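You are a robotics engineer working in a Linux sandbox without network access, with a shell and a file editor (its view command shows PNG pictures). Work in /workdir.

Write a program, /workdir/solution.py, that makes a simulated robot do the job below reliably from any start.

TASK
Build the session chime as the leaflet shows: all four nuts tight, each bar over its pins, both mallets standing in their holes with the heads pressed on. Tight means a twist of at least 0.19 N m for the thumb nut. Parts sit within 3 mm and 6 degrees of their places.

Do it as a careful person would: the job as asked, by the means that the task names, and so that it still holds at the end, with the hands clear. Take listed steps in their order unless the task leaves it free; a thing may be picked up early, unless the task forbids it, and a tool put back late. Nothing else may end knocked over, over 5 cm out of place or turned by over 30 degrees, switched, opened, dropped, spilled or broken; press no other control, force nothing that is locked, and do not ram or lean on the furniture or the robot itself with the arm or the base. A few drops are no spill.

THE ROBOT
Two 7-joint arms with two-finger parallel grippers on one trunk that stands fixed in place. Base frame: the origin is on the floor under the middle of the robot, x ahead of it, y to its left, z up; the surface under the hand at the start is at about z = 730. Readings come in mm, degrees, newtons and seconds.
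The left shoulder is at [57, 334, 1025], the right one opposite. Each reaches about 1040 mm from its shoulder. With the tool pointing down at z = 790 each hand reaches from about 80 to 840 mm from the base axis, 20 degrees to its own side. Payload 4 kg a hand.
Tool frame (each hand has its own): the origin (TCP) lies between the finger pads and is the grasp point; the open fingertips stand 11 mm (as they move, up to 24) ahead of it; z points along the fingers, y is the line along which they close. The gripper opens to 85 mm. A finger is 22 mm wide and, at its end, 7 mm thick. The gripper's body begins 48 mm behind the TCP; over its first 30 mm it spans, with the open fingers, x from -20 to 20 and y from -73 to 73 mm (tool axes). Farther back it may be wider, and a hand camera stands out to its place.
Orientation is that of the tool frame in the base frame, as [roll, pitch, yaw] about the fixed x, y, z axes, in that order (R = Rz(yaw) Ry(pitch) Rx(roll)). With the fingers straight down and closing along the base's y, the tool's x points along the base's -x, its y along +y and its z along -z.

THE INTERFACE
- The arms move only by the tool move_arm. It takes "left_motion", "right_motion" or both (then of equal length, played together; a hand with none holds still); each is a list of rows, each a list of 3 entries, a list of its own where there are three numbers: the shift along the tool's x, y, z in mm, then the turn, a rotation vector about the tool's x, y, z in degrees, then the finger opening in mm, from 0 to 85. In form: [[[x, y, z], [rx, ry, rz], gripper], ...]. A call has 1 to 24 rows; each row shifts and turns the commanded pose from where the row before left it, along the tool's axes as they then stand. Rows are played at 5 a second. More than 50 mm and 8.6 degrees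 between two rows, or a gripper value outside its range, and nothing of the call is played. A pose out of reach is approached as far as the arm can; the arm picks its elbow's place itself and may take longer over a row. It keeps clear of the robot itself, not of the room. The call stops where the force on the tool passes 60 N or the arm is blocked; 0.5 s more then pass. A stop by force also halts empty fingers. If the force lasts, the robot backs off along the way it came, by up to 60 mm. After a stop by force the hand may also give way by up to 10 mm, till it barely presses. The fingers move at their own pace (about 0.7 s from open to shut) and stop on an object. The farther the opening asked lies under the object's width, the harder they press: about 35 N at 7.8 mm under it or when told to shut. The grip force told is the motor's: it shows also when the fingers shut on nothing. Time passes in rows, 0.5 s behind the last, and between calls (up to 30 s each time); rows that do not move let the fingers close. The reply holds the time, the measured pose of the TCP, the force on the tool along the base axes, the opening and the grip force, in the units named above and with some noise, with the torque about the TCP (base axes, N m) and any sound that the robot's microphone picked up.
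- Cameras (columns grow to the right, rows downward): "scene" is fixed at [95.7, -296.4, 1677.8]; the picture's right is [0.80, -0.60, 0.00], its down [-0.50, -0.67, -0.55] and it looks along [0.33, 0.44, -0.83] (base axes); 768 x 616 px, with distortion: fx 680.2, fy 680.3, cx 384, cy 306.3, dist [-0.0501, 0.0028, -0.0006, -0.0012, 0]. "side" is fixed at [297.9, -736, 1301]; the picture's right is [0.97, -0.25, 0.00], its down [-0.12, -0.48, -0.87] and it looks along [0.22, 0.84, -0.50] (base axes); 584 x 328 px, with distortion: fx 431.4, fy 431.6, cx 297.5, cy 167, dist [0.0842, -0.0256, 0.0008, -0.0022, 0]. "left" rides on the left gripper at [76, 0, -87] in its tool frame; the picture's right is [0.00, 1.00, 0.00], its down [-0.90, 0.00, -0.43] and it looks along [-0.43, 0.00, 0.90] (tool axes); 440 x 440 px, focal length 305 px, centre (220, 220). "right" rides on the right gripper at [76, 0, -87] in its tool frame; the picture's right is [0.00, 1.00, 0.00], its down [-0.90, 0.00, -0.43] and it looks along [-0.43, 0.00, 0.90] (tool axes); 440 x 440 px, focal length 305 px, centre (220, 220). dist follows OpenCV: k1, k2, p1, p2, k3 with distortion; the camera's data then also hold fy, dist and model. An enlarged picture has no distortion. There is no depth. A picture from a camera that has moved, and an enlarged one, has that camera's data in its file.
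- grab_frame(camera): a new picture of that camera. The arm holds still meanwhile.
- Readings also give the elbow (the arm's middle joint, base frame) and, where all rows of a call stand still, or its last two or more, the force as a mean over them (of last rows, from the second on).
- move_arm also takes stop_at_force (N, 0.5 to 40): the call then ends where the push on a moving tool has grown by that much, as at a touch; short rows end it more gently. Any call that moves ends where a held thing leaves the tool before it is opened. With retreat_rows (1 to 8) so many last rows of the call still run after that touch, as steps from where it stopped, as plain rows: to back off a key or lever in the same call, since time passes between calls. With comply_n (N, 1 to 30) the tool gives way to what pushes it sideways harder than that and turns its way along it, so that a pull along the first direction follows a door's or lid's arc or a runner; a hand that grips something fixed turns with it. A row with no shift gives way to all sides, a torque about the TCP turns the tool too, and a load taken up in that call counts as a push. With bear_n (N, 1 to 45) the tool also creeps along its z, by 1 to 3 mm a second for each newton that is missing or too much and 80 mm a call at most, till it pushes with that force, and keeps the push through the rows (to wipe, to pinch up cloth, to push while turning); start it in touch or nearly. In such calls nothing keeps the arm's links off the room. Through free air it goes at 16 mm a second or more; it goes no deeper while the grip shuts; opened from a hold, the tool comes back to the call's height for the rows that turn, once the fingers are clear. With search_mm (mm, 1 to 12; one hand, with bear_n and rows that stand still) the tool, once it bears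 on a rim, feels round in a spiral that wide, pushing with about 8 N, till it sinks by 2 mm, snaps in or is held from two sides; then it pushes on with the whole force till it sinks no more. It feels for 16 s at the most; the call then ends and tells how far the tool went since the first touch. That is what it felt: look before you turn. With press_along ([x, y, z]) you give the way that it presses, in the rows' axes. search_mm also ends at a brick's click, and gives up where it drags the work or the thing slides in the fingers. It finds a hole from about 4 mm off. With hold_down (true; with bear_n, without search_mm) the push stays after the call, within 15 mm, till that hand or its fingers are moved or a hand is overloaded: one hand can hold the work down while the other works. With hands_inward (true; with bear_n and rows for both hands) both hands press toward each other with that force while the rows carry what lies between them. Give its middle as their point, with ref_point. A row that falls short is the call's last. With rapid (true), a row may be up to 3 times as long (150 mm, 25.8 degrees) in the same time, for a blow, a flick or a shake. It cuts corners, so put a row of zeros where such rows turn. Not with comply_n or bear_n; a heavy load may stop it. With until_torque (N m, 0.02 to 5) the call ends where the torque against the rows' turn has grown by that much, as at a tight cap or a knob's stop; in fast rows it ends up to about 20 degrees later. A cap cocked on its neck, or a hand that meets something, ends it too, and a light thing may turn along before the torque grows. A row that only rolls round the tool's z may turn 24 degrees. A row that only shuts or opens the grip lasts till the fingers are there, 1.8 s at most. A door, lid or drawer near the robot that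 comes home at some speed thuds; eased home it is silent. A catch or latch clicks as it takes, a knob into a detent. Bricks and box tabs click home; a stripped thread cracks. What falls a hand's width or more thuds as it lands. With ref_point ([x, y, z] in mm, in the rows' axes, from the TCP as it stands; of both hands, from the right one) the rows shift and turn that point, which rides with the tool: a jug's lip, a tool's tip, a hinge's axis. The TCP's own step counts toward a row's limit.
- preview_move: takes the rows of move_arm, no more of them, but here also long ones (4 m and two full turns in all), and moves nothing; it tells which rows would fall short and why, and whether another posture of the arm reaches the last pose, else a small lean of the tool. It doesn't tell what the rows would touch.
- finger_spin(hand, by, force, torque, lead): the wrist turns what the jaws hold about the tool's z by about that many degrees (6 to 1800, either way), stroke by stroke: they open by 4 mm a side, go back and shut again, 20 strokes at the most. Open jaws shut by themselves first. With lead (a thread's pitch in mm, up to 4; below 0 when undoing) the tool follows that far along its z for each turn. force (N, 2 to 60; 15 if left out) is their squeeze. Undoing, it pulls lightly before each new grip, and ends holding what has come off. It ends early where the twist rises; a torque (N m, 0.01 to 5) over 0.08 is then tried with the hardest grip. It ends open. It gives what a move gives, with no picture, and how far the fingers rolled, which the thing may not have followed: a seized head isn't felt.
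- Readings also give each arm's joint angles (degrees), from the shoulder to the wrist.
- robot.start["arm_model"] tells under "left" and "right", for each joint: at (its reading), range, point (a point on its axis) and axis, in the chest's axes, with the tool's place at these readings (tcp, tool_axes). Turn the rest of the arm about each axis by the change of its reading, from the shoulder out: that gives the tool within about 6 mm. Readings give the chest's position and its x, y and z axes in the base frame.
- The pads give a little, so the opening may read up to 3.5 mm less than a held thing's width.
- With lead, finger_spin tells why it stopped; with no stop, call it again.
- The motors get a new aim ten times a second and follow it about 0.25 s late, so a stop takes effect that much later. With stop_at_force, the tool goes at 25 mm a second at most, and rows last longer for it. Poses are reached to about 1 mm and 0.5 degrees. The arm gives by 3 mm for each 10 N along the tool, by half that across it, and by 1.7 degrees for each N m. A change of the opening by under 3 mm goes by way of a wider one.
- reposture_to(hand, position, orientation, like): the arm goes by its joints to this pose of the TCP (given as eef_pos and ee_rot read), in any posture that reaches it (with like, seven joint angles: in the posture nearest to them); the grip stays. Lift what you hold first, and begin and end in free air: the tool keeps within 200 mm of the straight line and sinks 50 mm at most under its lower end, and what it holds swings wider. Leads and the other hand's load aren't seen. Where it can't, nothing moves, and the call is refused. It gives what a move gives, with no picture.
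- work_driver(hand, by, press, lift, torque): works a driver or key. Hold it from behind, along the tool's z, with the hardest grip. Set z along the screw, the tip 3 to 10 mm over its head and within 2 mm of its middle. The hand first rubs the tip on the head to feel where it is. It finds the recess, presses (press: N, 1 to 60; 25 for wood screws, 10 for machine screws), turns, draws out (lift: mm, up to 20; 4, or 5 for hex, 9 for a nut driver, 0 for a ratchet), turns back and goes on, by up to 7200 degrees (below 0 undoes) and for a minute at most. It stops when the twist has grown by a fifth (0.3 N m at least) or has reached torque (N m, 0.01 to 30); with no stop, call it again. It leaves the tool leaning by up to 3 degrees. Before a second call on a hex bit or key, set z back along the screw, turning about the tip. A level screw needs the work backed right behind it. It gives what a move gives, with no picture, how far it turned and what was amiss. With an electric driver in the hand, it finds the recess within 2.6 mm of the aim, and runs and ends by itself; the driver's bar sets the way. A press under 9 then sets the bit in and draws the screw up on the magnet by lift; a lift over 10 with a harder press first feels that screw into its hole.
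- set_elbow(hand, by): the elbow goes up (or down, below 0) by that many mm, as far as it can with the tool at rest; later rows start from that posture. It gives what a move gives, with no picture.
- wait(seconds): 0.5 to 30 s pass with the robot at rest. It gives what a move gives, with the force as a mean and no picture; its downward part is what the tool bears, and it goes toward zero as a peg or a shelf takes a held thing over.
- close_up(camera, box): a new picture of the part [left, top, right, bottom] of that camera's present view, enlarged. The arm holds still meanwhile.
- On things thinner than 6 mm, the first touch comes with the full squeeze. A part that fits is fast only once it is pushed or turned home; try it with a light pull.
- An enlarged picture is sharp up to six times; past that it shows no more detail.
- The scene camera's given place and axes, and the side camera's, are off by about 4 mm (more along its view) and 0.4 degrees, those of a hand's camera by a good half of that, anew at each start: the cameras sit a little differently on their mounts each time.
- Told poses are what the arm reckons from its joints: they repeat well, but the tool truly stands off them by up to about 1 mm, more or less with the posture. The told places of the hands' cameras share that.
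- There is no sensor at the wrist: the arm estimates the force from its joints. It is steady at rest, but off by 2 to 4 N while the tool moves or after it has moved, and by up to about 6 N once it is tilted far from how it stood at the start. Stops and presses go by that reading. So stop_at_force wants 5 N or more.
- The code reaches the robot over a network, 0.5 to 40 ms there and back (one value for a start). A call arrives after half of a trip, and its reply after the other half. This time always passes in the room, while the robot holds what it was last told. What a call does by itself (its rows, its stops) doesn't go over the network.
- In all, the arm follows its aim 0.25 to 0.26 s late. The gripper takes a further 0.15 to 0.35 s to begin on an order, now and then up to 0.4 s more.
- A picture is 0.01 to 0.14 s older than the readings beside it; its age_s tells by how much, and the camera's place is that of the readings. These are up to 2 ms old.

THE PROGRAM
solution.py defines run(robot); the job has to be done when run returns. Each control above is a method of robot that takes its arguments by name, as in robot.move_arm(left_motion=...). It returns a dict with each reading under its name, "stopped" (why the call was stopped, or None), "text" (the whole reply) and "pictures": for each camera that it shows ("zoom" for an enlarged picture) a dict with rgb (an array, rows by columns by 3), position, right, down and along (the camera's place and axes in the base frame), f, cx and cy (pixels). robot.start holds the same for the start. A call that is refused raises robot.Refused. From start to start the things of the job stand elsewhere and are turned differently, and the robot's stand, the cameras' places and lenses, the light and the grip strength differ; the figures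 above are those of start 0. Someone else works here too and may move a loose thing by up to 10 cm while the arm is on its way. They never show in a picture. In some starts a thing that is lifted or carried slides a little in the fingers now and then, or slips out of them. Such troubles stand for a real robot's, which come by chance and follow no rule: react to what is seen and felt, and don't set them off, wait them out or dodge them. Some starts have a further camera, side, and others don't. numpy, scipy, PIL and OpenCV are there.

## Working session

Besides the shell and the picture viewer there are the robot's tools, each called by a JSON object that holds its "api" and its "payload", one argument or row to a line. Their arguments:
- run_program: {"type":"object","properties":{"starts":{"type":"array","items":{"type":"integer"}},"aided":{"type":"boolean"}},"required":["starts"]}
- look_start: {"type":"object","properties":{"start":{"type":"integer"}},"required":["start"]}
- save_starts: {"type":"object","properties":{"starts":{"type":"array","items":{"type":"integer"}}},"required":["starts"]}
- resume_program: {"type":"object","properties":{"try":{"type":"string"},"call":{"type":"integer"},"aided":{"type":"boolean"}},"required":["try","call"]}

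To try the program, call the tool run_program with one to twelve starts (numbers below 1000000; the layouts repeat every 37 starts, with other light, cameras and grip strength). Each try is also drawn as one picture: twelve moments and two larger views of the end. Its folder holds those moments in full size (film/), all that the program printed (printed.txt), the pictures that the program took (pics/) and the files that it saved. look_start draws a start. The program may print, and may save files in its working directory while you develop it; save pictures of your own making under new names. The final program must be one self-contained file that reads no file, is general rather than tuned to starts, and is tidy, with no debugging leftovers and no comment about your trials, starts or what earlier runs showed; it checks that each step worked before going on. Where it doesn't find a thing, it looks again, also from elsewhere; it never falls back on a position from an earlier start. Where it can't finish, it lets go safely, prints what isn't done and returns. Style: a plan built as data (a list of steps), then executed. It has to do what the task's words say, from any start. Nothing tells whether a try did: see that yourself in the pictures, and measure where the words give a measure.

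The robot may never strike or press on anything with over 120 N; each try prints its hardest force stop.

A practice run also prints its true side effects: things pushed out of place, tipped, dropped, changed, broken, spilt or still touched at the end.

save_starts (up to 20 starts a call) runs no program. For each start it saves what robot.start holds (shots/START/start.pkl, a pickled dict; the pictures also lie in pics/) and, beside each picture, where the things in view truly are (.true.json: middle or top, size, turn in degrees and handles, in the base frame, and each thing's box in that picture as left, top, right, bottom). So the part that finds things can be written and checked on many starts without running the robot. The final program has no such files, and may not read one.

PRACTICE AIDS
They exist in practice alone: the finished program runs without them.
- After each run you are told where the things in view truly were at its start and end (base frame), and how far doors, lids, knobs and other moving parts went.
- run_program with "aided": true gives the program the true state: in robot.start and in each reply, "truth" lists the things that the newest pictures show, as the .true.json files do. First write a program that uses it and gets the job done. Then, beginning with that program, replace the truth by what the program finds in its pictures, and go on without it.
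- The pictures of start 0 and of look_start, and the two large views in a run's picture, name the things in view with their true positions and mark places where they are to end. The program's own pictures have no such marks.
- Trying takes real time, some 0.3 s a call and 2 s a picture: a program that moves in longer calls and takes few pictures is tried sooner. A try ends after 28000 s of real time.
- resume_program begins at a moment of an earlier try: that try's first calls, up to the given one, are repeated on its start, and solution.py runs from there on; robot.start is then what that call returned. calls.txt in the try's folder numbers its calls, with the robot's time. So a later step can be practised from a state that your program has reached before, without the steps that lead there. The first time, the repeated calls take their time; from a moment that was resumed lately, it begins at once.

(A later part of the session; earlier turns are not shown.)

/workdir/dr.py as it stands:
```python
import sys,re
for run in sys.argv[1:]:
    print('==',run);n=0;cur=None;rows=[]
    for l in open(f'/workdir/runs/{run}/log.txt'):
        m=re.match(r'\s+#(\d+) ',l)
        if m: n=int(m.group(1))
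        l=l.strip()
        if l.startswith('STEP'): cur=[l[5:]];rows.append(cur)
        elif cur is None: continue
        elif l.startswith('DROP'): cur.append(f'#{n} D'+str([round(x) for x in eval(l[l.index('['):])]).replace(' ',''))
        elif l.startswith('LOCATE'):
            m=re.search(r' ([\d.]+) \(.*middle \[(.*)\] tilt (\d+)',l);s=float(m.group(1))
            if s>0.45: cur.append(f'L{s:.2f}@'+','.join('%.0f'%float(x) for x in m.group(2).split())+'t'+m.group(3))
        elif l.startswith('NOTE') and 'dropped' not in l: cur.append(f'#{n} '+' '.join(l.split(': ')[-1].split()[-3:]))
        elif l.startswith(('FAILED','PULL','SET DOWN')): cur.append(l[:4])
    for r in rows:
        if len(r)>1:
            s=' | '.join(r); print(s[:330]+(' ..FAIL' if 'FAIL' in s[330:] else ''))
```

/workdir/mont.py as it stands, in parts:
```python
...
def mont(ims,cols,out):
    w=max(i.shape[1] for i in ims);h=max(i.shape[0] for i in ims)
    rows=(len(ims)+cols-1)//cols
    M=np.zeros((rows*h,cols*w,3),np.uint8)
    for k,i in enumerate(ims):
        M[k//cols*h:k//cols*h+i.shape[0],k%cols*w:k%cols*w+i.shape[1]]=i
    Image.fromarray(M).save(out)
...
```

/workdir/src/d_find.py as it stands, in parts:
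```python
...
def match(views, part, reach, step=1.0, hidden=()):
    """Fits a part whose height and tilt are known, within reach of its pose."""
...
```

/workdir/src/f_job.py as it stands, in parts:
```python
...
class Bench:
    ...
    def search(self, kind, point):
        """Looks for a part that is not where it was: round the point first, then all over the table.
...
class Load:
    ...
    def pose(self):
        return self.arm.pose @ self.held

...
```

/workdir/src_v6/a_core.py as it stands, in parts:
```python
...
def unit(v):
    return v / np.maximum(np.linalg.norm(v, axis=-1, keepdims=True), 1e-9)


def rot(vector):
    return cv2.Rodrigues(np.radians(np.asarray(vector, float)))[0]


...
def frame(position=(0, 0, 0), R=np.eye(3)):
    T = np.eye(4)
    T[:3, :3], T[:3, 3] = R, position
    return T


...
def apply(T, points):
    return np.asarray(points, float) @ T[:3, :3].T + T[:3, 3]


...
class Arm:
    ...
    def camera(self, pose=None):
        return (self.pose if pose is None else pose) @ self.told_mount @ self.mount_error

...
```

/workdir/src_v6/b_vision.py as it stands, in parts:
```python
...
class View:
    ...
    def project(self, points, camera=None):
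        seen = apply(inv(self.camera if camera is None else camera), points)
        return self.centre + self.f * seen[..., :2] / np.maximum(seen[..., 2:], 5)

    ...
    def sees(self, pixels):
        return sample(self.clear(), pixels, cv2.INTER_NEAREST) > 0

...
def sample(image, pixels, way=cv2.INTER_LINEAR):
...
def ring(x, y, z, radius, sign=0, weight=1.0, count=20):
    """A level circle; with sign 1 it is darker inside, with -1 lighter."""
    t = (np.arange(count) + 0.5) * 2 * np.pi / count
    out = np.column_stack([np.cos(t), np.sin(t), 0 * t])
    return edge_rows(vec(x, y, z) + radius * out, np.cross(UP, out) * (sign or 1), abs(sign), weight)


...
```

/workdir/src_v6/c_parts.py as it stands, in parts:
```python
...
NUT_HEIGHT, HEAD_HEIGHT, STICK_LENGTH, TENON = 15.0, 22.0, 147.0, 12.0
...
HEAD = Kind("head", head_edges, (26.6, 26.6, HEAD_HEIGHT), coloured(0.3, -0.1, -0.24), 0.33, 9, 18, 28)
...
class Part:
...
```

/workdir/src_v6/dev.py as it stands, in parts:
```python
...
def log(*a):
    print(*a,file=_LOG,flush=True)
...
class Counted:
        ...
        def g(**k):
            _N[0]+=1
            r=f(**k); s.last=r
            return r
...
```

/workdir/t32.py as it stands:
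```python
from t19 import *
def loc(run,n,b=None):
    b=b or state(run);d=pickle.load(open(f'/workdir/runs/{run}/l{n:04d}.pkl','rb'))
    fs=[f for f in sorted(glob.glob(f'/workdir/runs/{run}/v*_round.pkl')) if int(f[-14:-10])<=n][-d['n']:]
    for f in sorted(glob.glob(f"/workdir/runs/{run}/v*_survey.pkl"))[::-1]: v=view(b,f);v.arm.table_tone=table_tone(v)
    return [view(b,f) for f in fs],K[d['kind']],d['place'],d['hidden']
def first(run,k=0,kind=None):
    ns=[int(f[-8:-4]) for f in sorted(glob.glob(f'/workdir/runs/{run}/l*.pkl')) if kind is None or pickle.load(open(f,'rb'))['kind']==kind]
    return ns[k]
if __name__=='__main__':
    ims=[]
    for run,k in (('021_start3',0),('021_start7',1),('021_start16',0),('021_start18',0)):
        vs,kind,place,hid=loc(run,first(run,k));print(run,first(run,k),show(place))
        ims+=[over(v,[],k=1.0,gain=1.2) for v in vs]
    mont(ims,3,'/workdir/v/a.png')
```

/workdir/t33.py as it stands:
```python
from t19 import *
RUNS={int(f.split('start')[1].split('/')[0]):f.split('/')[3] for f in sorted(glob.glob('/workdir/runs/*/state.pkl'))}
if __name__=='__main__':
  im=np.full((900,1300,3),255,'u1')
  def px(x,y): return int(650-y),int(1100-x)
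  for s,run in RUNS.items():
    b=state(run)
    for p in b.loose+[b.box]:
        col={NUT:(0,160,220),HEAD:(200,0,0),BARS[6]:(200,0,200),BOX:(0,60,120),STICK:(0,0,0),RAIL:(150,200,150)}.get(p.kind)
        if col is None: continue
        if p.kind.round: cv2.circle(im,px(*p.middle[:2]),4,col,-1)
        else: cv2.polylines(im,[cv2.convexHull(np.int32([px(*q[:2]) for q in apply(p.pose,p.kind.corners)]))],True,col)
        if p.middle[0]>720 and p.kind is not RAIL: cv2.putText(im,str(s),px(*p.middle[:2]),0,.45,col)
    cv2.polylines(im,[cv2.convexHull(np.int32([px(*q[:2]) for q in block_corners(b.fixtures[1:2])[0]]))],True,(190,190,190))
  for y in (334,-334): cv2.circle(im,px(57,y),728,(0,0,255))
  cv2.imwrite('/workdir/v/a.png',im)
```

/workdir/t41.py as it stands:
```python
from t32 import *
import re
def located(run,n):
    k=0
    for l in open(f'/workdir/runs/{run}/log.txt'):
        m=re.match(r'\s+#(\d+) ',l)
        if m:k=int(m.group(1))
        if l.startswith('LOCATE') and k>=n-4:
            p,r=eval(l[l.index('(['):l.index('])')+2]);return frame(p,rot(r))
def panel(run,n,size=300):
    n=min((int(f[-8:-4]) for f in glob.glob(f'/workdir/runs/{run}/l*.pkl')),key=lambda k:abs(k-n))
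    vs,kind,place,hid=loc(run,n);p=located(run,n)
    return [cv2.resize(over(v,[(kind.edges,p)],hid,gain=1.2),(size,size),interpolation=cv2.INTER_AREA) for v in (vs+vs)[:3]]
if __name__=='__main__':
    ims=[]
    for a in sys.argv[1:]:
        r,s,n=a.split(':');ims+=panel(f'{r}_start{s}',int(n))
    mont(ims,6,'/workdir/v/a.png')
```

```bash
cd /workdir; sed -i 's/s\[:330\]/s[:420]/; s/s\[330:\]/s[420:]/' dr.py; python3 dr.py 026_start2 026_start3 026_start4 026_start14
```

```text
== 026_start2
rail 1 | #60 in the hand | SET  | #63 D[60,-46,62] | L0.86@704,-16,776t90 | SET  | L0.82@367,-189,736t1
thumb nut 2 | #183 where it was | L0.92@493,-102,738t0 | #219 D[-58,-87,60] | L0.89@540,21,738t0
thumb nut 3 | #276 D[208,-116,61] | L0.93@470,-222,737t0
mallet stick 1 | #495 D[168,30,167] | L0.71@873,-123,736t89
mallet stick 2 | #532 can be reached | #532 can be reached | #532 can be reached | #532 can be reached | #532 can be reached | #532 can be reached | #532 can be reached | #532 can be reached | #532 can be reached | #532 can be reached | FAIL
mallet head 1 | #547 D[168,29,175] | L0.80@672,-150,777t0 | #572 for the hand | SET 
mallet head 2 | #614 D[307,182,175] | L0.65@811,-191,743t90 | SET  | L0.82@479,93,742t0 | #679 where it was | #685 where it was | #691 where it was | #697 where it was | #703 where it was | #709 where it was | #715 where it was | #721 where it was | FAIL
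== 026_start3
rail 2 | #81 D[-19,-35,70] | L0.90@646,140,775t91 | SET  | L0.89@414,168,736t0
thumb nut 1 | #153 where it was | L0.92@449,158,738t0 | #184 D[-125,-86,60] | L0.92@548,232,737t180
thumb nut 2 | SET  | #239 D[286,22,150] | L0.53@572,375,738t92 | SET 
thumb nut 3 | SET  | #371 D[-99,-130,28] | L0.92@530,238,737t180 | SET  | L0.88@456,-48,742t90 | SET 
thumb nut 4 | #479 can be reached | #479 can be reached | #479 can be reached | #479 can be reached | #479 can be reached | #479 can be reached | #479 can be reached | #479 can be reached | #479 can be reached | #479 can be reached | FAIL
yellow bar | #536 D[-54,0,60] | L0.97@636,200,782t1 | #551 can be reached | #551 can be reached | #551 can be reached | #551 can be reached | #551 can be reached | #551 can be reached | #551 can be reached | #551 can be reached | #551 can be reached | FAIL
pink bar | PULL | #619 pulled into reach | L0.97@972,408,732t0 | PULL | #638 pulled into reach | L0.95@945,402,733t0 | PULL | #657 pulled into reach | L0.97@909,454,732t0 | PULL | #677 pulled into reach | L0.95@895,394,732t0 | PULL | #693 pulled into reach | L0.97@910,452,732t0 | PULL | #705 for the hand | PULL | #707 for the hand | PULL | #708 for the hand | PULL | #709 for the hand | PULL | #710 for the hand | FAIL
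mallet stick 1 | #726 D[216,-17,167] | L0.85@644,-154,809t0
mallet head 1 | #793 D[156,-51,175] | L0.68@484,-256,743t90 | SET  | L0.81@530,-149,742t0
== 026_start4
thumb nut 1 | #107 D[128,-28,61] | L0.51@343,3,789t44 | L0.52@343,3,790t43 | L0.67@604,296,738t93
thumb nut 4 | #254 can be reached | #254 can be reached | #254 can be reached | #254 can be reached | #254 can be reached | #254 can be reached | #254 can be reached | #254 can be reached | #254 can be reached | #254 can be reached | FAIL
orange bar | #290 D[-90,0,45] | L0.96@563,-3,792t39 | SET  | L0.96@504,-190,733t3
green bar | #398 D[-228,-194,60] | L0.95@778,210,745t12
blue bar | #445 D[17,0,61] | L0.90@513,56,788t0
mallet stick 1 | #543 D[100,28,198] | #630 was not found
mallet stick 2 | #730 was not found | L0.51@580,-30,810t40 | #817 where it was | #895 was not found | L0.46@438,30,784t86 | #981 was not found | L0.55@527,5,764t109 | L0.58@506,-47,775t98 | PULL | #1074 pulled into reach | #1155 was not found | #1233 was not found | #1322 was not found | #1415 was not found | L0.55@504,-26,758t108 | #1504 can be reached | FAIL
mallet head 2 | #1540 D[142,42,174] | L0.76@328,-162,743t90 | SET  | L0.82@364,-237,742t0 | #1608 where it was | #1614 where it was | #1620 where it was | #1626 where it was | #1632 where it was | #1638 where it was | #1645 where it was | #1651 where it was | FAIL
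== 026_start14
rail 1 | #66 D[-18,36,40] | L0.82@607,-38,776t36
thumb nut 1 | #141 D[8,-33,60] | L0.84@522,-151,773t180
thumb nut 2 | #185 where it was | L0.96@585,-323,738t0 | SET 
thumb nut 3 | SET  | #267 D[229,328,114] | L0.74@890,-345,737t180 | SET  | L0.86@720,-167,741t90 | SET  | L0.93@719,-164,737t0
thumb nut 4 | SET  | L0.84@670,-168,737t180 | SET  | L0.88@721,145,743t90 | SET 
green bar | #558 D[-202,85,61] | L0.90@726,190,741t8
mallet stick 1 | #666 D[202,99,167] | L0.75@568,-303,750t104
mallet stick 2 | #711 on the table | #711 on the table | #711 on the table | #711 on the table | #711 on the table | #711 on the table | #711 on the table | #711 on the table | #711 on the table | #711 on the table | FAIL
mallet head 1 | #732 D[233,-81,175] | L0.79@655,-398,742t0 | #820 onto its seat | SET  | #868 onto its seat | SET  | #912 onto its seat | SET  | #959 onto its seat | SET  | #1006 onto its seat | SET  | #1059 onto its seat | SET  | #1104 onto its seat | SET  | #1159 onto its seat | SET  | #1213 onto its seat | FAIL
mallet head 2 | #1233 D[290,-33,175] | L0.75@379,-400,741t0 | #1260 where it was | #1267 where it was | #1273 where it was | #1279 where it was | #1285 where it was | #1291 where it was | #1297 where it was | #1303 where it was | #1309 where it was | FAIL
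```

```bash
cd /workdir; python3 dr.py 026_start54 026_start44 026_start46 026_start49
```

```text
== 026_start54
rail 1 | #82 D[-16,-46,55] | L0.92@614,24,736t0
thumb nut 1 | #155 D[127,-28,59] | L0.94@501,105,748t180
thumb nut 3 | #238 D[-163,-44,59] | L0.92@522,-123,774t180 | SET  | L0.88@645,-26,743t90 | SET 
thumb nut 4 | #332 can be reached | #332 can be reached | #332 can be reached | #332 can be reached | #332 can be reached | #332 can be reached | #332 can be reached | #332 can be reached | #332 can be reached | #332 can be reached | FAIL
red bar | #347 the measured one) | L0.94@555,359,747t2 | #378 D[42,-30,60] | L0.94@591,166,733t1
orange bar | #434 D[-90,1,45] | L0.97@528,-38,783t2
yellow bar | #489 D[2,1,60] | L0.96@494,113,791t52 | SET  | L0.98@671,118,733t0
blue bar | #594 D[64,-18,61] | L0.91@546,168,769t2
pink bar | PULL | #654 pulled into reach | L0.94@932,256,733t2 | SET 
mallet stick 2 | #749 D[117,1,198] | #838 was not found | #921 was not found | L0.48@502,-73,813t42 | #1008 was not found | L0.49@545,-75,784t90 | L0.73@495,164,784t102 | #1089 where it was | #1096 where it was | #1107 where it was | #1123 where it was | #1136 where it was | #1150 where it was | FAIL
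mallet head 1 | #1158 for the hand | #1159 for the hand | #1160 for the hand | #1161 for the hand | #1162 for the hand | #1162 for the hand | #1162 for the hand | #1162 for the hand | #1162 for the hand | #1162 for the hand | FAIL
mallet head 2 | #1162 for the hand | #1162 for the hand | #1162 for the hand | #1162 for the hand | #1162 for the hand | #1162 for the hand | #1162 for the hand | #1162 for the hand | #1162 for the hand | #1162 for the hand | FAIL | #1162 for the hand | #1162 for the hand | #1162 for the hand
== 026_start44
rail 1 | #52 where it was | L0.88@622,27,737t0 | #82 D[-19,36,55] | L0.88@627,25,737t0
blue bar | #341 D[-276,28,60] | L0.97@572,301,747t1
purple bar | #388 part slipped out | #389 the measured one) | L0.93@489,304,747t0
pink bar | PULL | #430 pulled into reach | L0.95@808,196,732t0
mallet stick 1 | #482 D[220,43,167] | L0.85@625,-285,809t5
mallet stick 2 | #530 D[217,98,167] | L0.80@679,-285,809t0
mallet head 1 | #576 D[218,-25,175] | L0.74@516,-315,740t0
mallet head 2 | #623 D[168,30,174] | L0.70@523,-190,779t43 | #635 can be reached | #635 can be reached | #635 can be reached | #635 can be reached | #635 can be reached | #635 can be reached | #635 can be reached | #635 can be reached | #635 can be reached | FAIL
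== 026_start46
thumb nut 1 | SET  | #114 D[65,112,9] | L0.96@646,-103,738t0 | #134 where it was | L0.97@718,-101,738t0 | SET 
thumb nut 4 | SET 
red bar | #294 D[-293,22,60] | L0.94@568,322,746t1
orange bar | #343 D[-280,136,60] | L0.93@694,311,747t0
green bar | #417 D[-157,96,61] | L0.91@693,246,743t11
purple bar | #483 D[-59,-6,60] | L0.94@536,227,756t24
pink bar | #536 D[88,-1,164] | L0.92@538,-95,791t65 | SET  | L0.96@382,-143,732t0
mallet stick 1 | #635 D[168,30,168] | L0.76@550,-196,736t90 | #669 where it was | #676 where it was | #683 where it was | #690 where it was | #698 where it was | #705 where it was | #713 where it was | #720 where it was | #728 where it was | FAIL
mallet head 1 | #775 where it was | #781 where it was | #787 where it was | #793 where it was | #799 where it was | #805 where it was | #811 where it was | #817 where it was | #823 where it was | #829 where it was | FAIL
== 026_start49
rail 1 | #66 D[-119,63,56] | L0.85@649,-26,740t91 | SET  | L0.90@458,-150,736t1
thumb nut 2 | #191 the measured one) | L0.87@336,-352,738t180
thumb nut 3 | SET  | L0.94@591,-153,738t0
thumb nut 4 | SET  | #304 D[-220,251,1] | L0.90@683,-174,738t180 | SET  | L0.88@690,-70,742t90 | SET  | #367 the measured one) | L0.83@694,-34,738t180 | SET  | L0.85@672,-168,743t90 | SET 
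orange bar | #495 D[-135,-57,61] | L0.94@558,137,734t2
yellow bar | #543 D[-89,-320,61] | L0.88@414,355,747t1
blue bar | #610 the measured one) | L0.92@511,249,746t12
purple bar | #666 D[-77,-234,61] | L0.88@454,337,748t1
mallet stick 1 | #740 D[-58,294,197] | #817 was not found
mallet stick 2 | #912 was not found | #998 was not found | #1084 was not found | #1167 was not found | #1250 was not found | #1332 was not found | #1415 was not found | #1497 was not found | #1582 was not found | L0.51@548,7,785t91 | #1673 where it was | FAIL
mallet head 2 | #1711 D[21,216,175] | L0.82@530,-246,742t0 | #1739 where it was | #1745 where it was | #1751 where it was | #1757 where it was | #1764 where it was | #1771 where it was | #1777 where it was | #1784 where it was | #1790 where it was | FAIL
```

```bash
cd /workdir; cat > ev.py <<'E'
import sys,re
run,a,b=sys.argv[1],int(sys.argv[2]),int(sys.argv[3]);w=int(sys.argv[4]) if len(sys.argv)>4 else 150;n=0
for l in open(f'/workdir/runs/{run}/log.txt'):
    m=re.match(r'\s+#(\d+) ',l)
    if m: n=int(m.group(1));continue
    if a<=n<=b and not l.startswith(('  way','suspect','letters')): print(n,l.strip()[:w])
E
python3 ev.py 026_start46 633 684 170; echo; python3 ev.py 026_start14 690 712 170 | head -12; echo; python3 ev.py 026_start54 1075 1110 170; echo;  python3 ev.py 026_start2 495 533 170 | head -5
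```

```text
635 DROP stick [168.5, 29.8, 167.6]
635 NOTE mallet stick 1: dropped
649 LOCATE stick 0.76 ([477.5, -204.2, 735.9], [123.8, 6.9, -124.0]) middle [ 550.5 -196.   735.7] tilt 90
649 GRIP mallet stick 1 left ([477.5, -204.2, 735.9], [123.8, 6.9, -124.0]) cost -49 tilt 17 roll 0 skew 0 bite 14.4 off 0 shy 0.5 of 7977 left 90
656 sight 0.67 ([0.3, 0.1, 0.1], [-0.0, 0.0, 0.0])
658 sight 0.77 ([0.0, -0.0, -3.2], [-0.1, 0.0, 0.0])
661 sight 0.75 ([0.0, -0.0, -0.2], [-0.1, 0.0, 0.0])
665 held 0.68 ([0.2, -0.1, -0.1], [0.1, -0.4, -0.1]) H [-24.3, -0.0, 15.1]
669 held 0.74 ([0.3, -0.1, -0.4], [-0.0, -1.4, 0.1]) H [-24.1, -0.1, 14.1]
669 box check 0.00 ([0.0, 0.0, 0.0], [0.0, 0.0, 0.0])
669 NOTE mallet stick 1: the box is not where it was
674 BOX AGAIN 0.72 ([-0.1, -1.4, -0.1], [0.0, -0.0, 0.4])
676 held 0.77 ([0.7, 0.1, -1.4], [-0.1, -1.5, 0.1]) H [-23.6, -0.1, 12.0]
676 box check 0.00 ([0.0, 0.0, 0.0], [0.0, 0.0, 0.0])
676 NOTE mallet stick 1: the box is not where it was
681 BOX AGAIN 0.74 ([-0.2, 0.1, -0.3], [0.0, -0.0, -0.0])
683 held 0.81 ([0.7, 0.0, -0.7], [-0.0, -1.3, -0.0]) H [-23.0, -0.1, 10.8]
683 box check 0.00 ([0.0, 0.0, 0.0], [0.0, 0.0, 0.0])
683 NOTE mallet stick 1: the box is not where it was

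691 held 0.83 ([-0.4, 0.4, 1.1], [-0.2, 1.5, 0.0]) H [-1.1, 0.0, -18.9]
693 held 0.91 ([-0.5, -0.1, 0.1], [-0.0, -1.3, 0.0]) H [-1.0, -0.0, -18.8]
693 box check 0.73 ([0.5, 0.7, 0.2], [-0.0, -0.0, -0.2])
697 INSERT left -1.6 [0.11 0.49]
700 PLACED mallet stick 1 1 0.73 ([0.1, 0.7, 1.0], [-0.4, -0.1, -0.0])
700 STEP mallet stick 2
700 GRIP mallet stick 2 right ([498.5, -318.5, 732.3], [135.6, 14.7, -105.5]) cost 54 tilt 0 roll 0 skew 0 bite 21.6 off 0 shy 0.0 of 4176 left 90
702 sight 0.76 ([0.8, -0.4, -2.8], [0.1, 0.0, 0.0])
704 sight 0.78 ([-0.0, -0.1, 0.0], [0.0, 0.0, 0.0])
707 sight 0.76 ([0.1, 0.0, -0.4], [0.0, 0.0, 0.0])
711 held 0.90 ([-0.3, -0.3, -1.0], [0.1, -1.6, -0.2]) H [-26.2, -0.1, 20.9]
711 NOTE mallet stick 2: no free spot on the table

1077 sight 0.73 ([-0.1, -0.1, 2.0], [0.2, -0.0, 0.0])
1079 sight 0.73 ([0.2, 0.2, 0.1], [-0.1, 0.0, -0.0])
1082 sight 0.76 ([0.5, -0.1, -2.5], [0.0, -0.0, 0.0])
1086 held 0.75 ([0.1, 0.1, -0.2], [0.0, -0.1, -0.2]) H [-24.9, 0.0, 15.8]
1089 held 0.58 ([0.4, -0.5, -0.7], [0.1, -0.7, 0.5]) H [-24.6, -0.7, 14.8]
1089 box check 0.24 ([2.8, -1.7, 0.4], [-0.0, -0.0, -0.1])
1089 NOTE mallet stick 2: the box is not where it was
1093 BOX AGAIN 0.76 ([1.1, -0.9, -0.1], [0.0, -0.0, 0.0])
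1096 held 0.56 ([0.5, 0.0, -0.7], [-0.0, -0.9, 0.0]) H [-24.3, -0.7, 13.7]
1096 box check 0.21 ([1.5, -1.4, 0.2], [-0.0, -0.0, -0.1])
1096 NOTE mallet stick 2: the box is not where it was
1100 BOX AGAIN 0.76 ([-0.1, 0.1, -0.2], [0.0, -0.0, 0.0])
1103 held 0.59 ([0.2, -0.1, -0.2], [-0.0, -0.9, 0.1]) H [-24.2, -0.8, 13.1]
1103 box check 0.33 ([1.8, -1.4, 0.3], [-0.0, -0.0, -0.1])
1106 INSERT left 23.6 [ 0.54 -0.18]
1107 held 0.64 ([-0.2, 0.0, -0.7], [-0.1, -1.1, 0.1]) H [-24.5, -0.8, 12.0]
1107 box check 0.33 ([1.7, -1.3, 0.2], [-0.0, -0.0, -0.1])
1107 NOTE mallet stick 2: the box is not where it was

495 DROP stick [168.3, 30.2, 167.0]
495 NOTE mallet stick 1: dropped
508 LOCATE stick 0.71 ([873.5, -49.5, 736.8], [-68.7, 68.9, 69.6]) middle [ 873.4 -123.   735.9] tilt 89
508 GRIP mallet stick 1 right ([717.5, -256.5, 882.9], [0.0, 0.0, 0.0]) cost 3 tilt 0 roll 0 skew 0 bite 36.0 off 0 shy 0.0 of 2565 left 0
511 sight 0.77 ([-0.0, 0.5, -0.1], [0.0, -0.0, 0.0])
```

```bash
cd /workdir; cat t51.py; cat t50.py | head -30; ls runs/026_start2/state.pkl; python3 ev.py 026_start14 790 830 140 | head -24
```

```text
# fake righting: part lying somewhere, plan grip + set_down chain without a robot
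from t33 import *
import t18,random
class Stop(Exception): pass
def chain(b,step,p,n=4):
    out=[]
    for _ in range(n):
        b.loose=[q for q in b.loose if q.kind is not step.kind]+[p]
        L=[];t18.log=lambda *a:L.append(a)
        g=b.choose_grip(step)
        if g is None: return out+['NOGRIP']
        b.loose.remove(p);arm=g.arm;arm.pose=arm.aim=shifted(g.tool,30*UP)
        out.append('%s c%s t%.0f'%(arm.name[0],L[-1][-1].split()[1],angle_between(g.tool[:3,2],-UP)))
        b.load=Load(arm,g.kind,g.held,g.tool@g.held)
        def travel(a,goal):
            carried=posed(g.held,g.kind.solid);sh=np.vstack([hand_solid(30),carried])
            goals,m=safe_way(a,goal,sh,sh,np.vstack([b.obstacles(a),TABLE_TOP]));raise Stop(goal,m)
        b.travel=travel
        if b.goal_for(b.load,step)[0] is not None:
            try: b.place(step)
            except Stop as e: return out+['place t%.0f m%.0f'%(angle_between(e.args[0][:3,2],-UP),e.args[1])]
        try: b.set_down(step)
        except Trouble as e: return out+[str(e)]
        except Stop as e:
            q=Part(g.kind,shifted(e.args[0],-22*UP)@g.held);k=step.kind
            out.append('set t%.0f left %.0f m%.0f'%(angle_between(e.args[0][:3,2],-UP),q.tilt,e.args[1]))
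            if q.tilt<max(k.rights,10): p=Part(k,flat(*q.middle[:2],TABLE+k.height,heading(q.pose[:,0])),q.tilt>17)
            elif k.round:
                t=90 if q.tilt<103 else 180
                p=Part(k,frame((*q.middle[:2],TABLE+(k.width if t==90 else k.height)/2),rot((0,0,heading(q.pose[:,2])))@rot((0,t,0)))@frame((0,0,k.height/2)),True)
            else: p=Part(k,frame((*q.middle[:2],TABLE),rot((0,0,heading(q.pose[:,0])))@rot((180,0,0))),True)
    return out
if __name__=='__main__':
  rnd=random.Random(int(sys.argv[3]))
  for i in range(int(sys.argv[2])):
    s=rnd.choice([0,1,3,4,5,6,7,8,9,10,11,12,13,15,16,17,18,19]);b=state(RUNS[s]);plan=make_plan(b.box.pose)
    step=rnd.choice([st for st in plan if sys.argv[1] in st.kind.name]);k=step.kind
    for st in plan[:plan.index(step)]:
        b.fitted[st.title]=st.kind,st.seat;b.loose.remove([q for q in b.loose if q.kind is st.kind][0])
    src=rnd.choice([q for q in b.loose if q.kind is k]).middle;goal=apply(b.box.pose,step.seat[:3,3])
    for _ in range(200):
        xy=(src+rnd.random()*(goal-src))[:2]+vec(rnd.gauss(0,40),rnd.gauss(0,40));yaw=rnd.uniform(0,360)
        t=90 if k is STICK or not k.round else rnd.choice((90,180))
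        if k.round: p=Part(k,frame((*xy,TABLE+(k.width if t==90 else k.height)/2),rot((0,0,yaw))@rot((0,t,0)))@frame((0,0,k.height/2)),True)
        else: p=Part(k,frame((*xy,TABLE+k.width/2),rot((0,0,heading(b.box.pose[:,0])+rnd.gauss(0,40)))@rot((rnd.choice((90,-90)),0,0)))@frame((0,0,k.height/2)),True)
        if k in BARS: t=180;p=Part(k,frame((*xy,TABLE),rot((0,0,yaw))@rot((180,0,0))),True)
        if gap(p.solid,b.solids())>15: break
    t0=time.time();r=chain(b,step,p)
    print(s,k.name[:6],xy.round(),'yaw %.0f t%d'%(yaw,t),' | '.join(r),'%.0fs'%(time.time()-t0),flush=True)
# plan feasibility on all recorded stock lists
from t33 import *
import t18
sel=[int(a) for a in sys.argv[1:]] or sorted(RUNS)
seen=set()
for s in sel:
    if s%37 in seen or s not in RUNS: continue
    seen.add(s%37)
    b=state(RUNS[s]);out=[];t=time.time()
    for step in make_plan(b.box.pose):
        L=[];t18.log=lambda *a:L.append(a)
        g=b.choose_grip(step)
        if g is None:
            out.append('NONE:'+step.title[:4]);p=[p for p in b.loose if p.kind is step.kind]
            if p: b.loose.remove(p[0])
        else:
            direct=b.goal_for(Load(g.arm,g.kind,g.held,g.tool@g.held),step)[0] is not None
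            out.append(g.arm.name[0]+L[-1][-1].split()[1]+('' if direct else 'D'));b.loose.remove(g.part)
        b.fitted[step.title]=step.kind,step.seat
    print(s,' '.join(out),'%.0fs'%(time.time()-t),flush=True)
runs/026_start2/state.pkl
794 INSERT left 6.2 [0.92 0.13]
795 held 0.66 ([-0.0, -0.1, 0.0], [-0.1, 0.1, 0.0]) H [-1.3, -0.0, 6.4]
795 stick 0.78 ([0.3, -0.0, -0.1], [-0.3, -0.1, 0.0]) top [0.2, 0.5, -0.1]
798 INSERT left 6.3 [1.41 0.5 ]
799 held 0.69 ([-0.0, -0.0, 0.0], [-0.2, 0.2, 0.0]) H [-1.4, -0.1, 6.5]
799 stick 0.77 ([0.3, 0.2, -0.1], [-0.2, -0.0, 0.0]) top [0.3, 0.5, -0.1]
802 INSERT left 6.0 [0.66 0.58]
803 held 0.69 ([-0.1, -0.0, 0.1], [-0.4, 0.3, 0.0]) H [-1.5, -0.2, 6.5]
803 stick 0.80 ([0.4, 0.2, -0.1], [-0.2, -0.1, 0.0]) top [0.3, 0.7, -0.1]
809 INSERT left 6.1 [0.66 0.36]
810 held 0.67 ([-0.0, 0.0, 0.0], [0.3, 0.1, -0.0]) H [-1.5, -0.1, 6.5]
810 stick 0.78 ([0.2, -0.1, -0.1], [-0.3, -0.1, 0.0]) top [0.0, 0.5, -0.1]
813 INSERT left 6.2 [ 1.41 -0.07]
814 held 0.57 ([0.0, 0.0, 0.1], [0.1, -0.5, 0.0]) H [-1.4, -0.0, 6.6]
814 stick 0.80 ([0.1, -0.2, -0.1], [-0.2, -0.0, 0.0]) top [-0.0, 0.2, -0.1]
819 INSERT left 6.1 [1.26 0.18]
820 NOTE mallet head 1: the part does not go onto its seat
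820 SET DOWN ([456.0, -288.0, 752.0], [-0.0, 0.0, 2.2]) left 0 tool 4
825 GRIP mallet head 1 right ([456.5, -288.0, 752.0], [0.0, 0.0, 2.2]) cost 4 tilt 0 roll 0 skew 0 bite 18.0 off 0 shy 0.0 of 3590 left 0
826 sight 0.78 ([0.2, 0.1, 0.7], [-0.0, 0.0, -0.0])
828 sight 0.73 ([0.2, 0.3, 0.5], [-0.0, 0.0, -0.0])
```

```bash
cd /workdir; python3 ev.py 026_start14 732 790 150 | grep -v "sight\|held" | head; python3 t41.py 026:14:745 026:44:635 026:4:135 026:54:170
```

```text
732 DROP head [232.6, -80.9, 175.0]
732 NOTE mallet head 1: dropped
762 LOCATE head 0.27 ([224.2, -332.0, 748.4], [61.5, 3.7, -161.0]) middle [ 231.5 -331.   740.2] tilt 42
776 LOCATE head 0.79 ([654.6, -398.0, 752.5], [0.0, 0.0, -0.0]) middle [ 654.6 -398.   741.5] tilt 0
776 GRIP mallet head 1 right ([654.6, -398.0, 752.5], [0.0, 0.0, -0.0]) cost -90 tilt 5 roll 0 skew 0 bite 18.0 off 0 shy 0.0 of 7050 left 0
789 stick 0.77 ([0.1, -0.1, -0.1], [-0.3, -0.1, 0.0]) top [-0.1, 0.5, -0.1]
```

View /workdir/v/a.png

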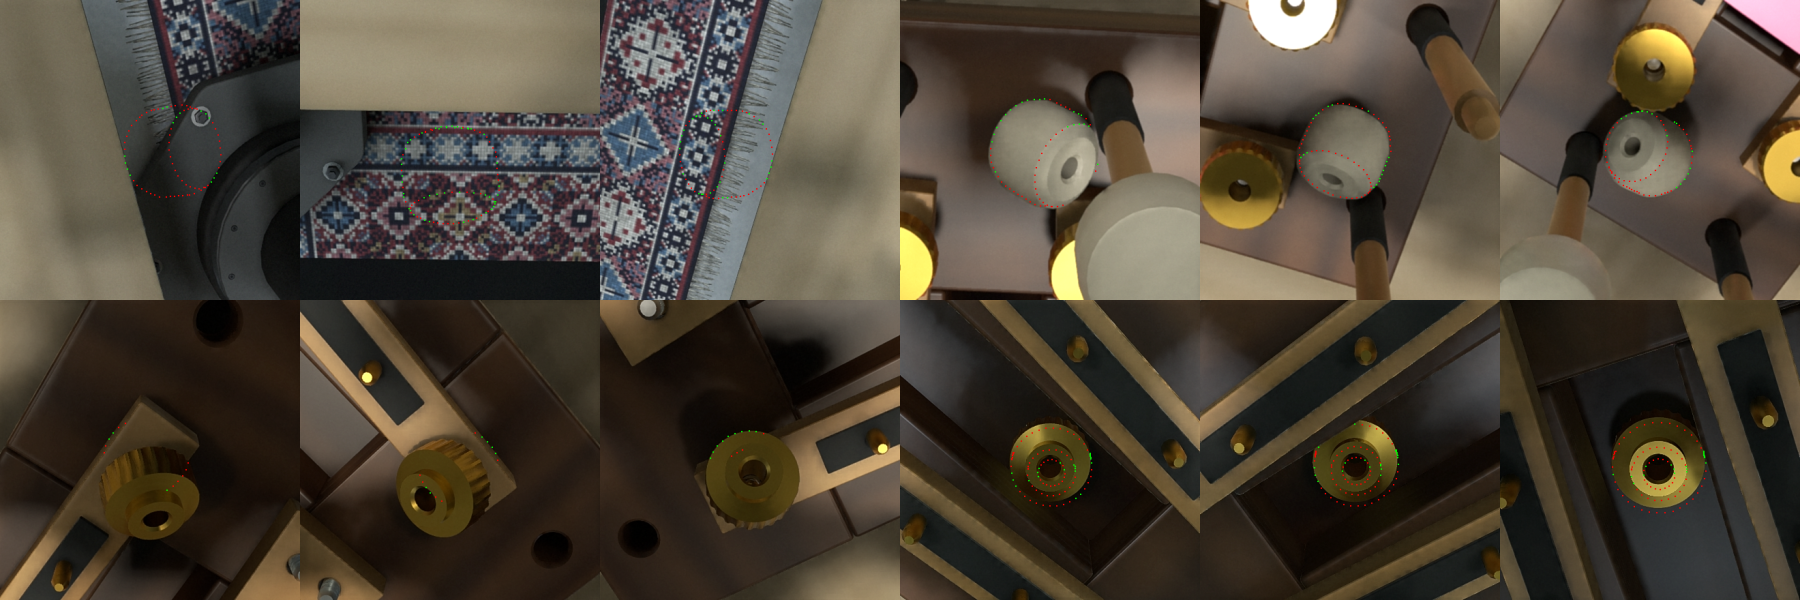

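```bash
cd /workdir; cat > t60.py <<'E'
from t41 import *
def bore(views,part):
    ev=[]
    for view,side in itertools.product(views,(1,-1)):
        facing=side*unit(view.camera[:3,3]-part.middle)@part.pose[:3,2]
        z=min(side,0)*HEAD_HEIGHT
        px=[view.project(apply(part.pose,ring(0,0,z,r)[:,:3])) for r in (1.5,6.2)]
        if facing>0.25 and view.sees(px[1]).all():
            c,o=(np.median(sample(view.tone,p).mean(1)) for p in px)
            ev.append('%+d f%.1f %.2f'%(side,facing,o-c))
    return ev
ims=[]
for run in sorted(f.split('/')[-1] for f in glob.glob('/workdir/runs/02[3456]_*')):
    n=0
    for l in open(f'/workdir/runs/{run}/log.txt'):
        m=re.match(r'\s+#(\d+) ',l)
        if m:n=int(m.group(1))
        if l.startswith('LOCATE head') and float(l.split()[2])>0.45:
            k=min((int(f[-8:-4]) for f in glob.glob(f'/workdir/runs/{run}/l*.pkl')),key=lambda k:abs(k-n))
            vs,kind,place,hid=loc(run,k);p,r=eval(l[l.index('(['):l.index('])')+2]);part=Part(HEAD,frame(p,rot(r)))
            print(run[1:3],run[9:],n,l.split()[2],'t%.0f'%part.tilt,bore(vs,part))
            if run=='026_start14': ims+=panel(run,k)
mont(ims,3,'/workdir/v/a.png')
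E
python3 t60.py | tr -d "'" | cut -c1-110
```

```text
23 39 196 0.55 t0 [+1 f1.0 0.00, +1 f1.0 -0.03, +1 f1.0 0.00]
23 39 228 0.53 t0 [+1 f1.0 -0.03, +1 f0.9 0.01]
23 51 363 0.71 t0 [+1 f1.0 -0.02, +1 f1.0 -0.03, +1 f1.0 0.16]
23 51 399 0.58 t0 [+1 f1.0 -0.01, +1 f1.0 -0.02, +1 f1.0 -0.05]
23 52 343 0.47 t87 []
24 40 305 0.74 t0 [+1 f1.0 0.84, +1 f1.0 1.13, +1 f1.0 0.96]
24 40 333 0.74 t89 []
24 40 366 0.79 t0 [+1 f1.0 0.03, +1 f1.0 -0.01, +1 f1.0 0.00]
24 43 443 0.66 t45 [+1 f0.7 0.57, +1 f0.9 0.36, +1 f0.5 0.34]
24 43 472 0.64 t40 [+1 f0.6 0.56, +1 f0.9 0.59, +1 f0.7 0.58]
24 44 587 0.74 t0 [+1 f1.0 0.00, +1 f1.0 -0.09, +1 f1.0 -0.07]
24 44 616 0.80 t0 [+1 f1.0 0.02, +1 f1.0 -0.10, +1 f1.0 -0.03]
24 44 645 0.77 t0 [+1 f1.0 -0.01, +1 f1.0 0.14, +1 f1.0 -0.04]
24 46 407 0.83 t0 [+1 f1.0 -0.02, +1 f1.0 -0.08, +1 f1.0 -0.03]
24 46 436 0.70 t90 [+1 f0.3 -0.11]
24 46 469 0.72 t0 [+1 f1.0 1.16, +1 f1.0 1.08, +1 f1.0 1.03]
24 48 560 0.80 t0 [+1 f1.0 1.04, +1 f1.0 1.06, +1 f1.0 0.96]
24 48 594 0.70 t89 [+1 f0.3 -0.04]
24 48 630 0.83 t0 [+1 f1.0 -0.02, +1 f1.0 -0.02, +1 f1.0 -0.03]
24 49 341 0.75 t89 [+1 f0.3 -0.02]
24 49 379 0.83 t0 [+1 f1.0 0.05, +1 f1.0 0.04, +1 f1.0 -0.02]
24 49 408 0.87 t0 [+1 f1.0 -0.02, +1 f1.0 -0.06, +1 f1.0 -0.04]
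24 50 451 0.66 t0 [+1 f1.0 0.02, +1 f1.0 0.03, +1 f1.0 0.01]
24 50 578 0.76 t89 []
24 50 616 0.76 t89 []
24 50 649 0.71 t0 [+1 f1.0 0.02, +1 f1.0 0.00, +1 f1.0 0.01]
24 53 193 0.79 t0 [+1 f1.0 0.04, +1 f1.0 -0.04, +1 f1.0 -0.01]
24 53 221 0.80 t0 [+1 f1.0 0.04, +1 f1.0 -0.03, +1 f1.0 -0.01]
26 14 776 0.79 t0 [+1 f1.0 1.19, +1 f1.0 1.14, +1 f1.0 1.07]
26 14 1247 0.75 t0 [+1 f1.0 1.06, +1 f1.0 1.07, +1 f1.0 1.01]
26 2 560 0.80 t0 [+1 f1.0 -0.01, +1 f1.0 -0.03, +1 f1.0 -0.02]
26 2 626 0.65 t90 [-1 f0.3 -0.03]
26 2 663 0.82 t0 [+1 f1.0 -0.04, +1 f1.0 -0.02, +1 f1.0 -0.03]
26 3 818 0.68 t90 [-1 f0.3 -0.17]
26 3 852 0.81 t0 [+1 f1.0 0.01, +1 f1.0 -0.03, +1 f1.0 -0.00]
26 4 1553 0.76 t90 []
26 4 1594 0.82 t0 [+1 f1.0 1.00, +1 f1.0 1.02, +1 f1.0 1.03]
26 44 589 0.74 t0 [+1 f1.0 0.06, +1 f1.0 0.06, +1 f1.0 -0.03]
26 44 635 0.70 t43 [+1 f0.7 0.37, +1 f0.5 0.43, +1 f0.8 0.54]
26 49 1724 0.82 t0 [+1 f1.0 0.09, +1 f1.0 0.02, +1 f1.0 -0.01]
```

View /workdir/v/a.png

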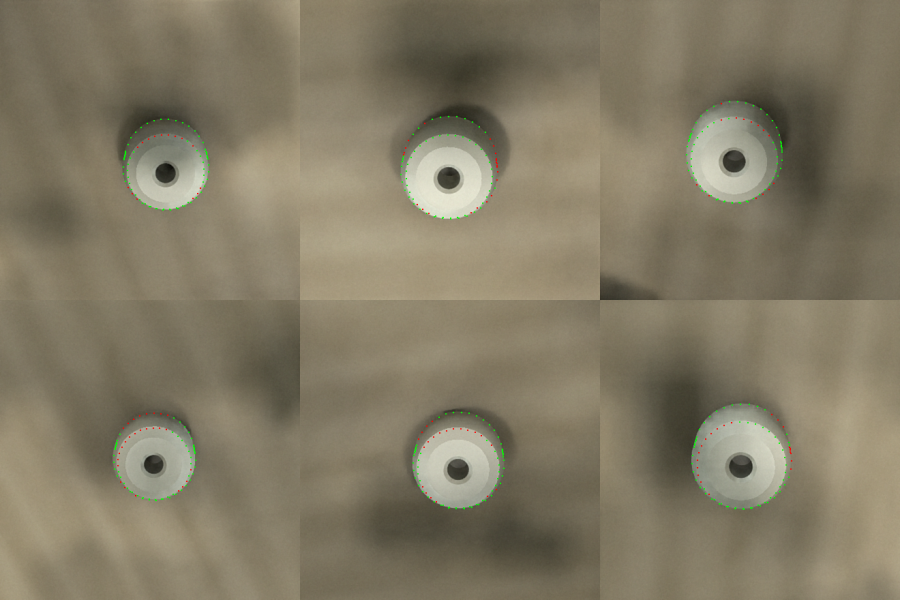

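```bash
cd /workdir; cat > t61.py <<'E'
import glob,re
import numpy as np
for f in sorted(glob.glob('runs/01[2348]_*/log.txt')+glob.glob('runs/02[0-6]_*/log.txt')):
    L=list(open(f));g=None;pos=None;since=[]
    for i,l in enumerate(L):
        if l.startswith('GRIP') and '([' in l: g=np.array(eval(l[l.index('(['):l.index('])')+2])[0]);since=[]
        m=re.match(r'\s+#(\d+) \w (\[.*?\])',l)
        if m: pos=np.array(eval(m.group(2)));n=m.group(1)
        if l.startswith(('held','INSERT','SET')): since.append(l[0])
        if l.startswith('NOTE') and ('measured one' in l or 'slipped' in l or 'left the tool' in l) and g is not None:
            nx=[x for x in L[i:i+150] if x.startswith('LOCATE')][:1]
            m=nx and re.search(r' ([\d.]+) \(.*middle \[(.*)\] tilt (\d+)',nx[0])
            print(f[6:8],f[14:-8],n,l[5:l.index(':')][-8:],''.join(since),'dxy %.0f dz %.0f'%(np.linalg.norm((pos-g)[:2]),pos[2]-g[2]),*(['L'+m.group(1),'z'+m.group(2).split()[2],'t'+m.group(3)] if m else []))
E
python3 t61.py
```

```text
12 0 144 mb nut 3 h dxy 146 dz 95
18 0 189 mb nut 4 h dxy 195 dz 94 L0.92 z739.1 t0
18 7 392 pink bar h dxy 48 dz 216 L0.90 z733.5 t1
18 9 239 mb nut 4  dxy 6 dz 44 L0.93 z737.3 t0
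18 9 309 red bar h dxy 45 dz 95 L0.88 z747. t1
21 18 65 rail 1 h dxy 90 dz 93 L0.00 z733.2 t94
22 54 150 mb nut 1 hhIS dxy 445 dz 98 L0.00 z786.4 t0
22 54 247 mb nut 1 hhIS dxy 931 dz 166
22 7 163 mb nut 2 h dxy 116 dz 93 L0.85 z737.2 t0
23 41 116 hdrawing hSS dxy 179 dz 350
23 42 213 ft hand) h dxy 100 dz 91 L0.89 z737.2 t0
23 51 195 mb nut 2 hS dxy 184 dz 54 L0.89 z737.9 t0
24 44 787 ft hand) h dxy 97 dz 67 L0.88 z742.8 t8
24 48 128 mb nut 4 hS dxy 345 dz 31 L0.86 z737.3 t180
24 49 503 ht hand) h dxy 6 dz 189 L0.92 z736.3 t0
25 15 209 red bar  dxy 2 dz 30 L0.87 z746.9 t0
25 15 239 red bar h dxy 190 dz 86 L0.89 z796.6 t2
25 15 265 red bar  dxy 64 dz 32 L0.89 z796.4 t4
25 15 299 red bar hh dxy 68 dz 14 L0.90 z783.3 t2
25 15 380 llow bar  dxy 1 dz 47 L0.89 z747.7 t1
25 17 65 rail 1 h dxy 69 dz 94 L0.83 z736.5 t1
25 17 313 blue bar h dxy 120 dz 96 L0.91 z745.1 t12
25 17 438 pink bar  dxy 0 dz 42 L0.93 z733.8 t1
25 18 273 reen bar h dxy 89 dz 94 L0.89 z746.8 t0
25 2 383  stick 2 h dxy 149 dz 32 L0.39 z786.9 t83
25 5 108 mb nut 1  dxy 1 dz 31 L0.92 z737.9 t0
25 5 332 blue bar  dxy 1 dz 48 L0.94 z746.9 t0
26 44 388 rple bar  dxy 2 dz 47 L0.93 z747. t0
26 44 389 rple bar  dxy 3 dz 47 L0.93 z747. t0
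26 49 191 mb nut 2 h dxy 95 dz 95 L0.87 z737.8 t180
26 49 367 mb nut 4 hS dxy 17 dz 99 L0.83 z737.5 t180
26 49 610 blue bar h dxy 117 dz 94 L0.92 z745.5 t12
26 54 347 red bar  dxy 2 dz 31 L0.94 z747.1 t2
```

```bash
cd /workdir; python3 ev.py 026_start3 600 712 190 | grep -v "NOTE.*pulled" | head -16; awk '/^PULL/{c++} c==6' runs/026_start3/log.txt | head -8 | cut -c1-170; echo; grep -h "PULL\|LOCATE pink\|GRIP pink" runs/022_start3/log.txt runs/018_start3/log.txt | cut -c1-170
```

```text
603 held 0.87 ([-0.1, 0.2, 0.1], [-0.1, -0.3, -0.0]) H [0.3, -0.1, 17.0]
605 held 0.89 ([0.1, 0.0, -0.1], [0.0, 0.5, 0.0]) H [0.4, -0.0, 16.9]
605 box check 0.80 ([-0.5, 0.7, -0.4], [0.0, 0.0, -0.1])
608 INSERT left 0.3 [ 0.26 -0.01]
611 PLACED purple bar 1 0.91 ([-1.4, -0.4, 0.8], [0.1, 0.5, -0.2])
611 STEP pink bar
611 PULL pink bar left ([1001.6, 411.5, 736.0], [-0.0, -0.0, 68.4]) tilt 58 [1038.  444.  753.] [977. 439. 755.]
632 LOCATE pink bar 0.97 ([972.5, 408.2, 735.5], [-0.0, 0.0, 91.4]) middle [972.5 408.2 732.5] tilt 0
632 PULL pink bar left ([972.5, 408.2, 735.5], [-0.0, 0.0, 91.4]) tilt 46 [995. 438. 756.] [933. 444. 757.]
651 LOCATE pink bar 0.95 ([945.3, 401.6, 735.8], [0.4, 0.0, 123.5]) middle [945.2 401.7 732.8] tilt 0
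651 PULL pink bar left ([945.3, 401.6, 735.8], [0.4, 0.0, 123.5]) tilt 34 [917. 437. 762.] [882. 491. 762.]
669 LOCATE pink bar 0.97 ([909.4, 454.5, 735.5], [0.3, 0.0, 123.4]) middle [909.4 454.5 732.5] tilt 0
669 PULL pink bar left ([909.4, 454.5, 735.5], [0.3, 0.0, 123.4]) tilt 28 [884. 491. 762.] [872. 428. 762.]
687 LOCATE pink bar 0.95 ([895.0, 393.6, 735.5], [0.5, -0.0, 123.7]) middle [895.  393.6 732.5] tilt 0
687 PULL pink bar left ([895.0, 393.6, 735.5], [0.5, -0.0, 123.7]) tilt 34 [866. 429. 762.] [886. 492. 762.]
705 LOCATE pink bar 0.97 ([910.5, 451.5, 735.3], [0.2, -0.1, 124.3]) middle [910.5 451.6 732.3] tilt 0
PULL pink bar left ([910.5, 451.5, 735.3], [0.2, -0.1, 124.3]) tilt 28 [884. 488. 762.] [883. 423. 762.]
  way 3 z 853 margin -5
NOTE pink bar: there is no free way for the hand
  #707 l [827.7, 428.1, 887.0] yaw 112.6 tilt 30.0 F [0.6, -0.8, -3.3] w 85.1 el [395, 335, 1280] j [0, 52, 16, 62, -21, 37, -93] tw 107 {'stop_at_force': 7.0} 

PULL pink bar left ([1000.5, 411.2, 735.9], [-0.0, 0.0, 68.5]) tilt 58 [1037.  443.  753.] [976. 438. 755.]
PULL pink bar left ([1000.5, 411.2, 735.9], [-0.0, 0.0, 68.5]) tilt 58 [1037.  443.  753.] [976. 438. 755.]
PULL pink bar left ([1000.5, 411.2, 735.9], [-0.0, 0.0, 68.5]) tilt 58 [1037.  443.  753.] [976. 438. 755.]
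LOCATE pink bar 0.93 ([971.4, 407.2, 735.5], [0.1, 0.0, 91.7]) middle [971.4 407.2 732.5] tilt 0
PULL pink bar left ([971.4, 407.2, 735.5], [0.1, 0.0, 91.7]) tilt 46 [997. 437. 756.] [935. 443. 757.]
LOCATE pink bar 0.92 ([946.2, 401.8, 735.4], [0.1, -0.1, 120.7]) middle [946.2 401.8 732.4] tilt 0
GRIP pink bar left ([946.2, 401.8, 735.4], [0.1, -0.1, 120.7]) cost -1 tilt 46 roll 0 skew 24 bite 4.1 off 0 of 315
GRIP pink bar right ([480.6, -90.4, 736.0], [-0.0, 0.0, 54.6]) cost 9 tilt 0 roll 0 skew 0 bite 4.8 off 0 of 13070
PULL pink bar left ([1000.4, 411.3, 735.9], [-0.0, 0.0, 68.5]) tilt 57 [1037.  429.  754.] [976. 424. 756.]
PULL pink bar left ([1000.4, 411.3, 735.9], [-0.0, 0.0, 68.5]) tilt 57 [1037.  429.  754.] [976. 424. 756.]
LOCATE pink bar 0.95 ([973.1, 410.1, 735.1], [-0.2, -0.0, 93.9]) middle [973.1 410.  732.1] tilt 0
PULL pink bar left ([973.1, 410.1, 735.1], [-0.2, -0.0, 93.9]) tilt 42 [987. 444. 757.] [925. 439. 757.]
LOCATE pink bar 0.93 ([942.9, 398.1, 735.1], [-0.1, 0.0, 131.5]) middle [942.9 398.1 732.1] tilt 0
GRIP pink bar left ([942.9, 398.1, 735.1], [-0.1, 0.0, 131.5]) cost -5 tilt 34 roll 0 skew 33 bite 3.6 off 12 of 1134
GRIP pink bar left ([540.0, -120.7, 736.0], [0.0, 0.0, 99.6]) cost 11 tilt 0 roll 0 skew 0 bite 4.8 off 0 of 18354
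```

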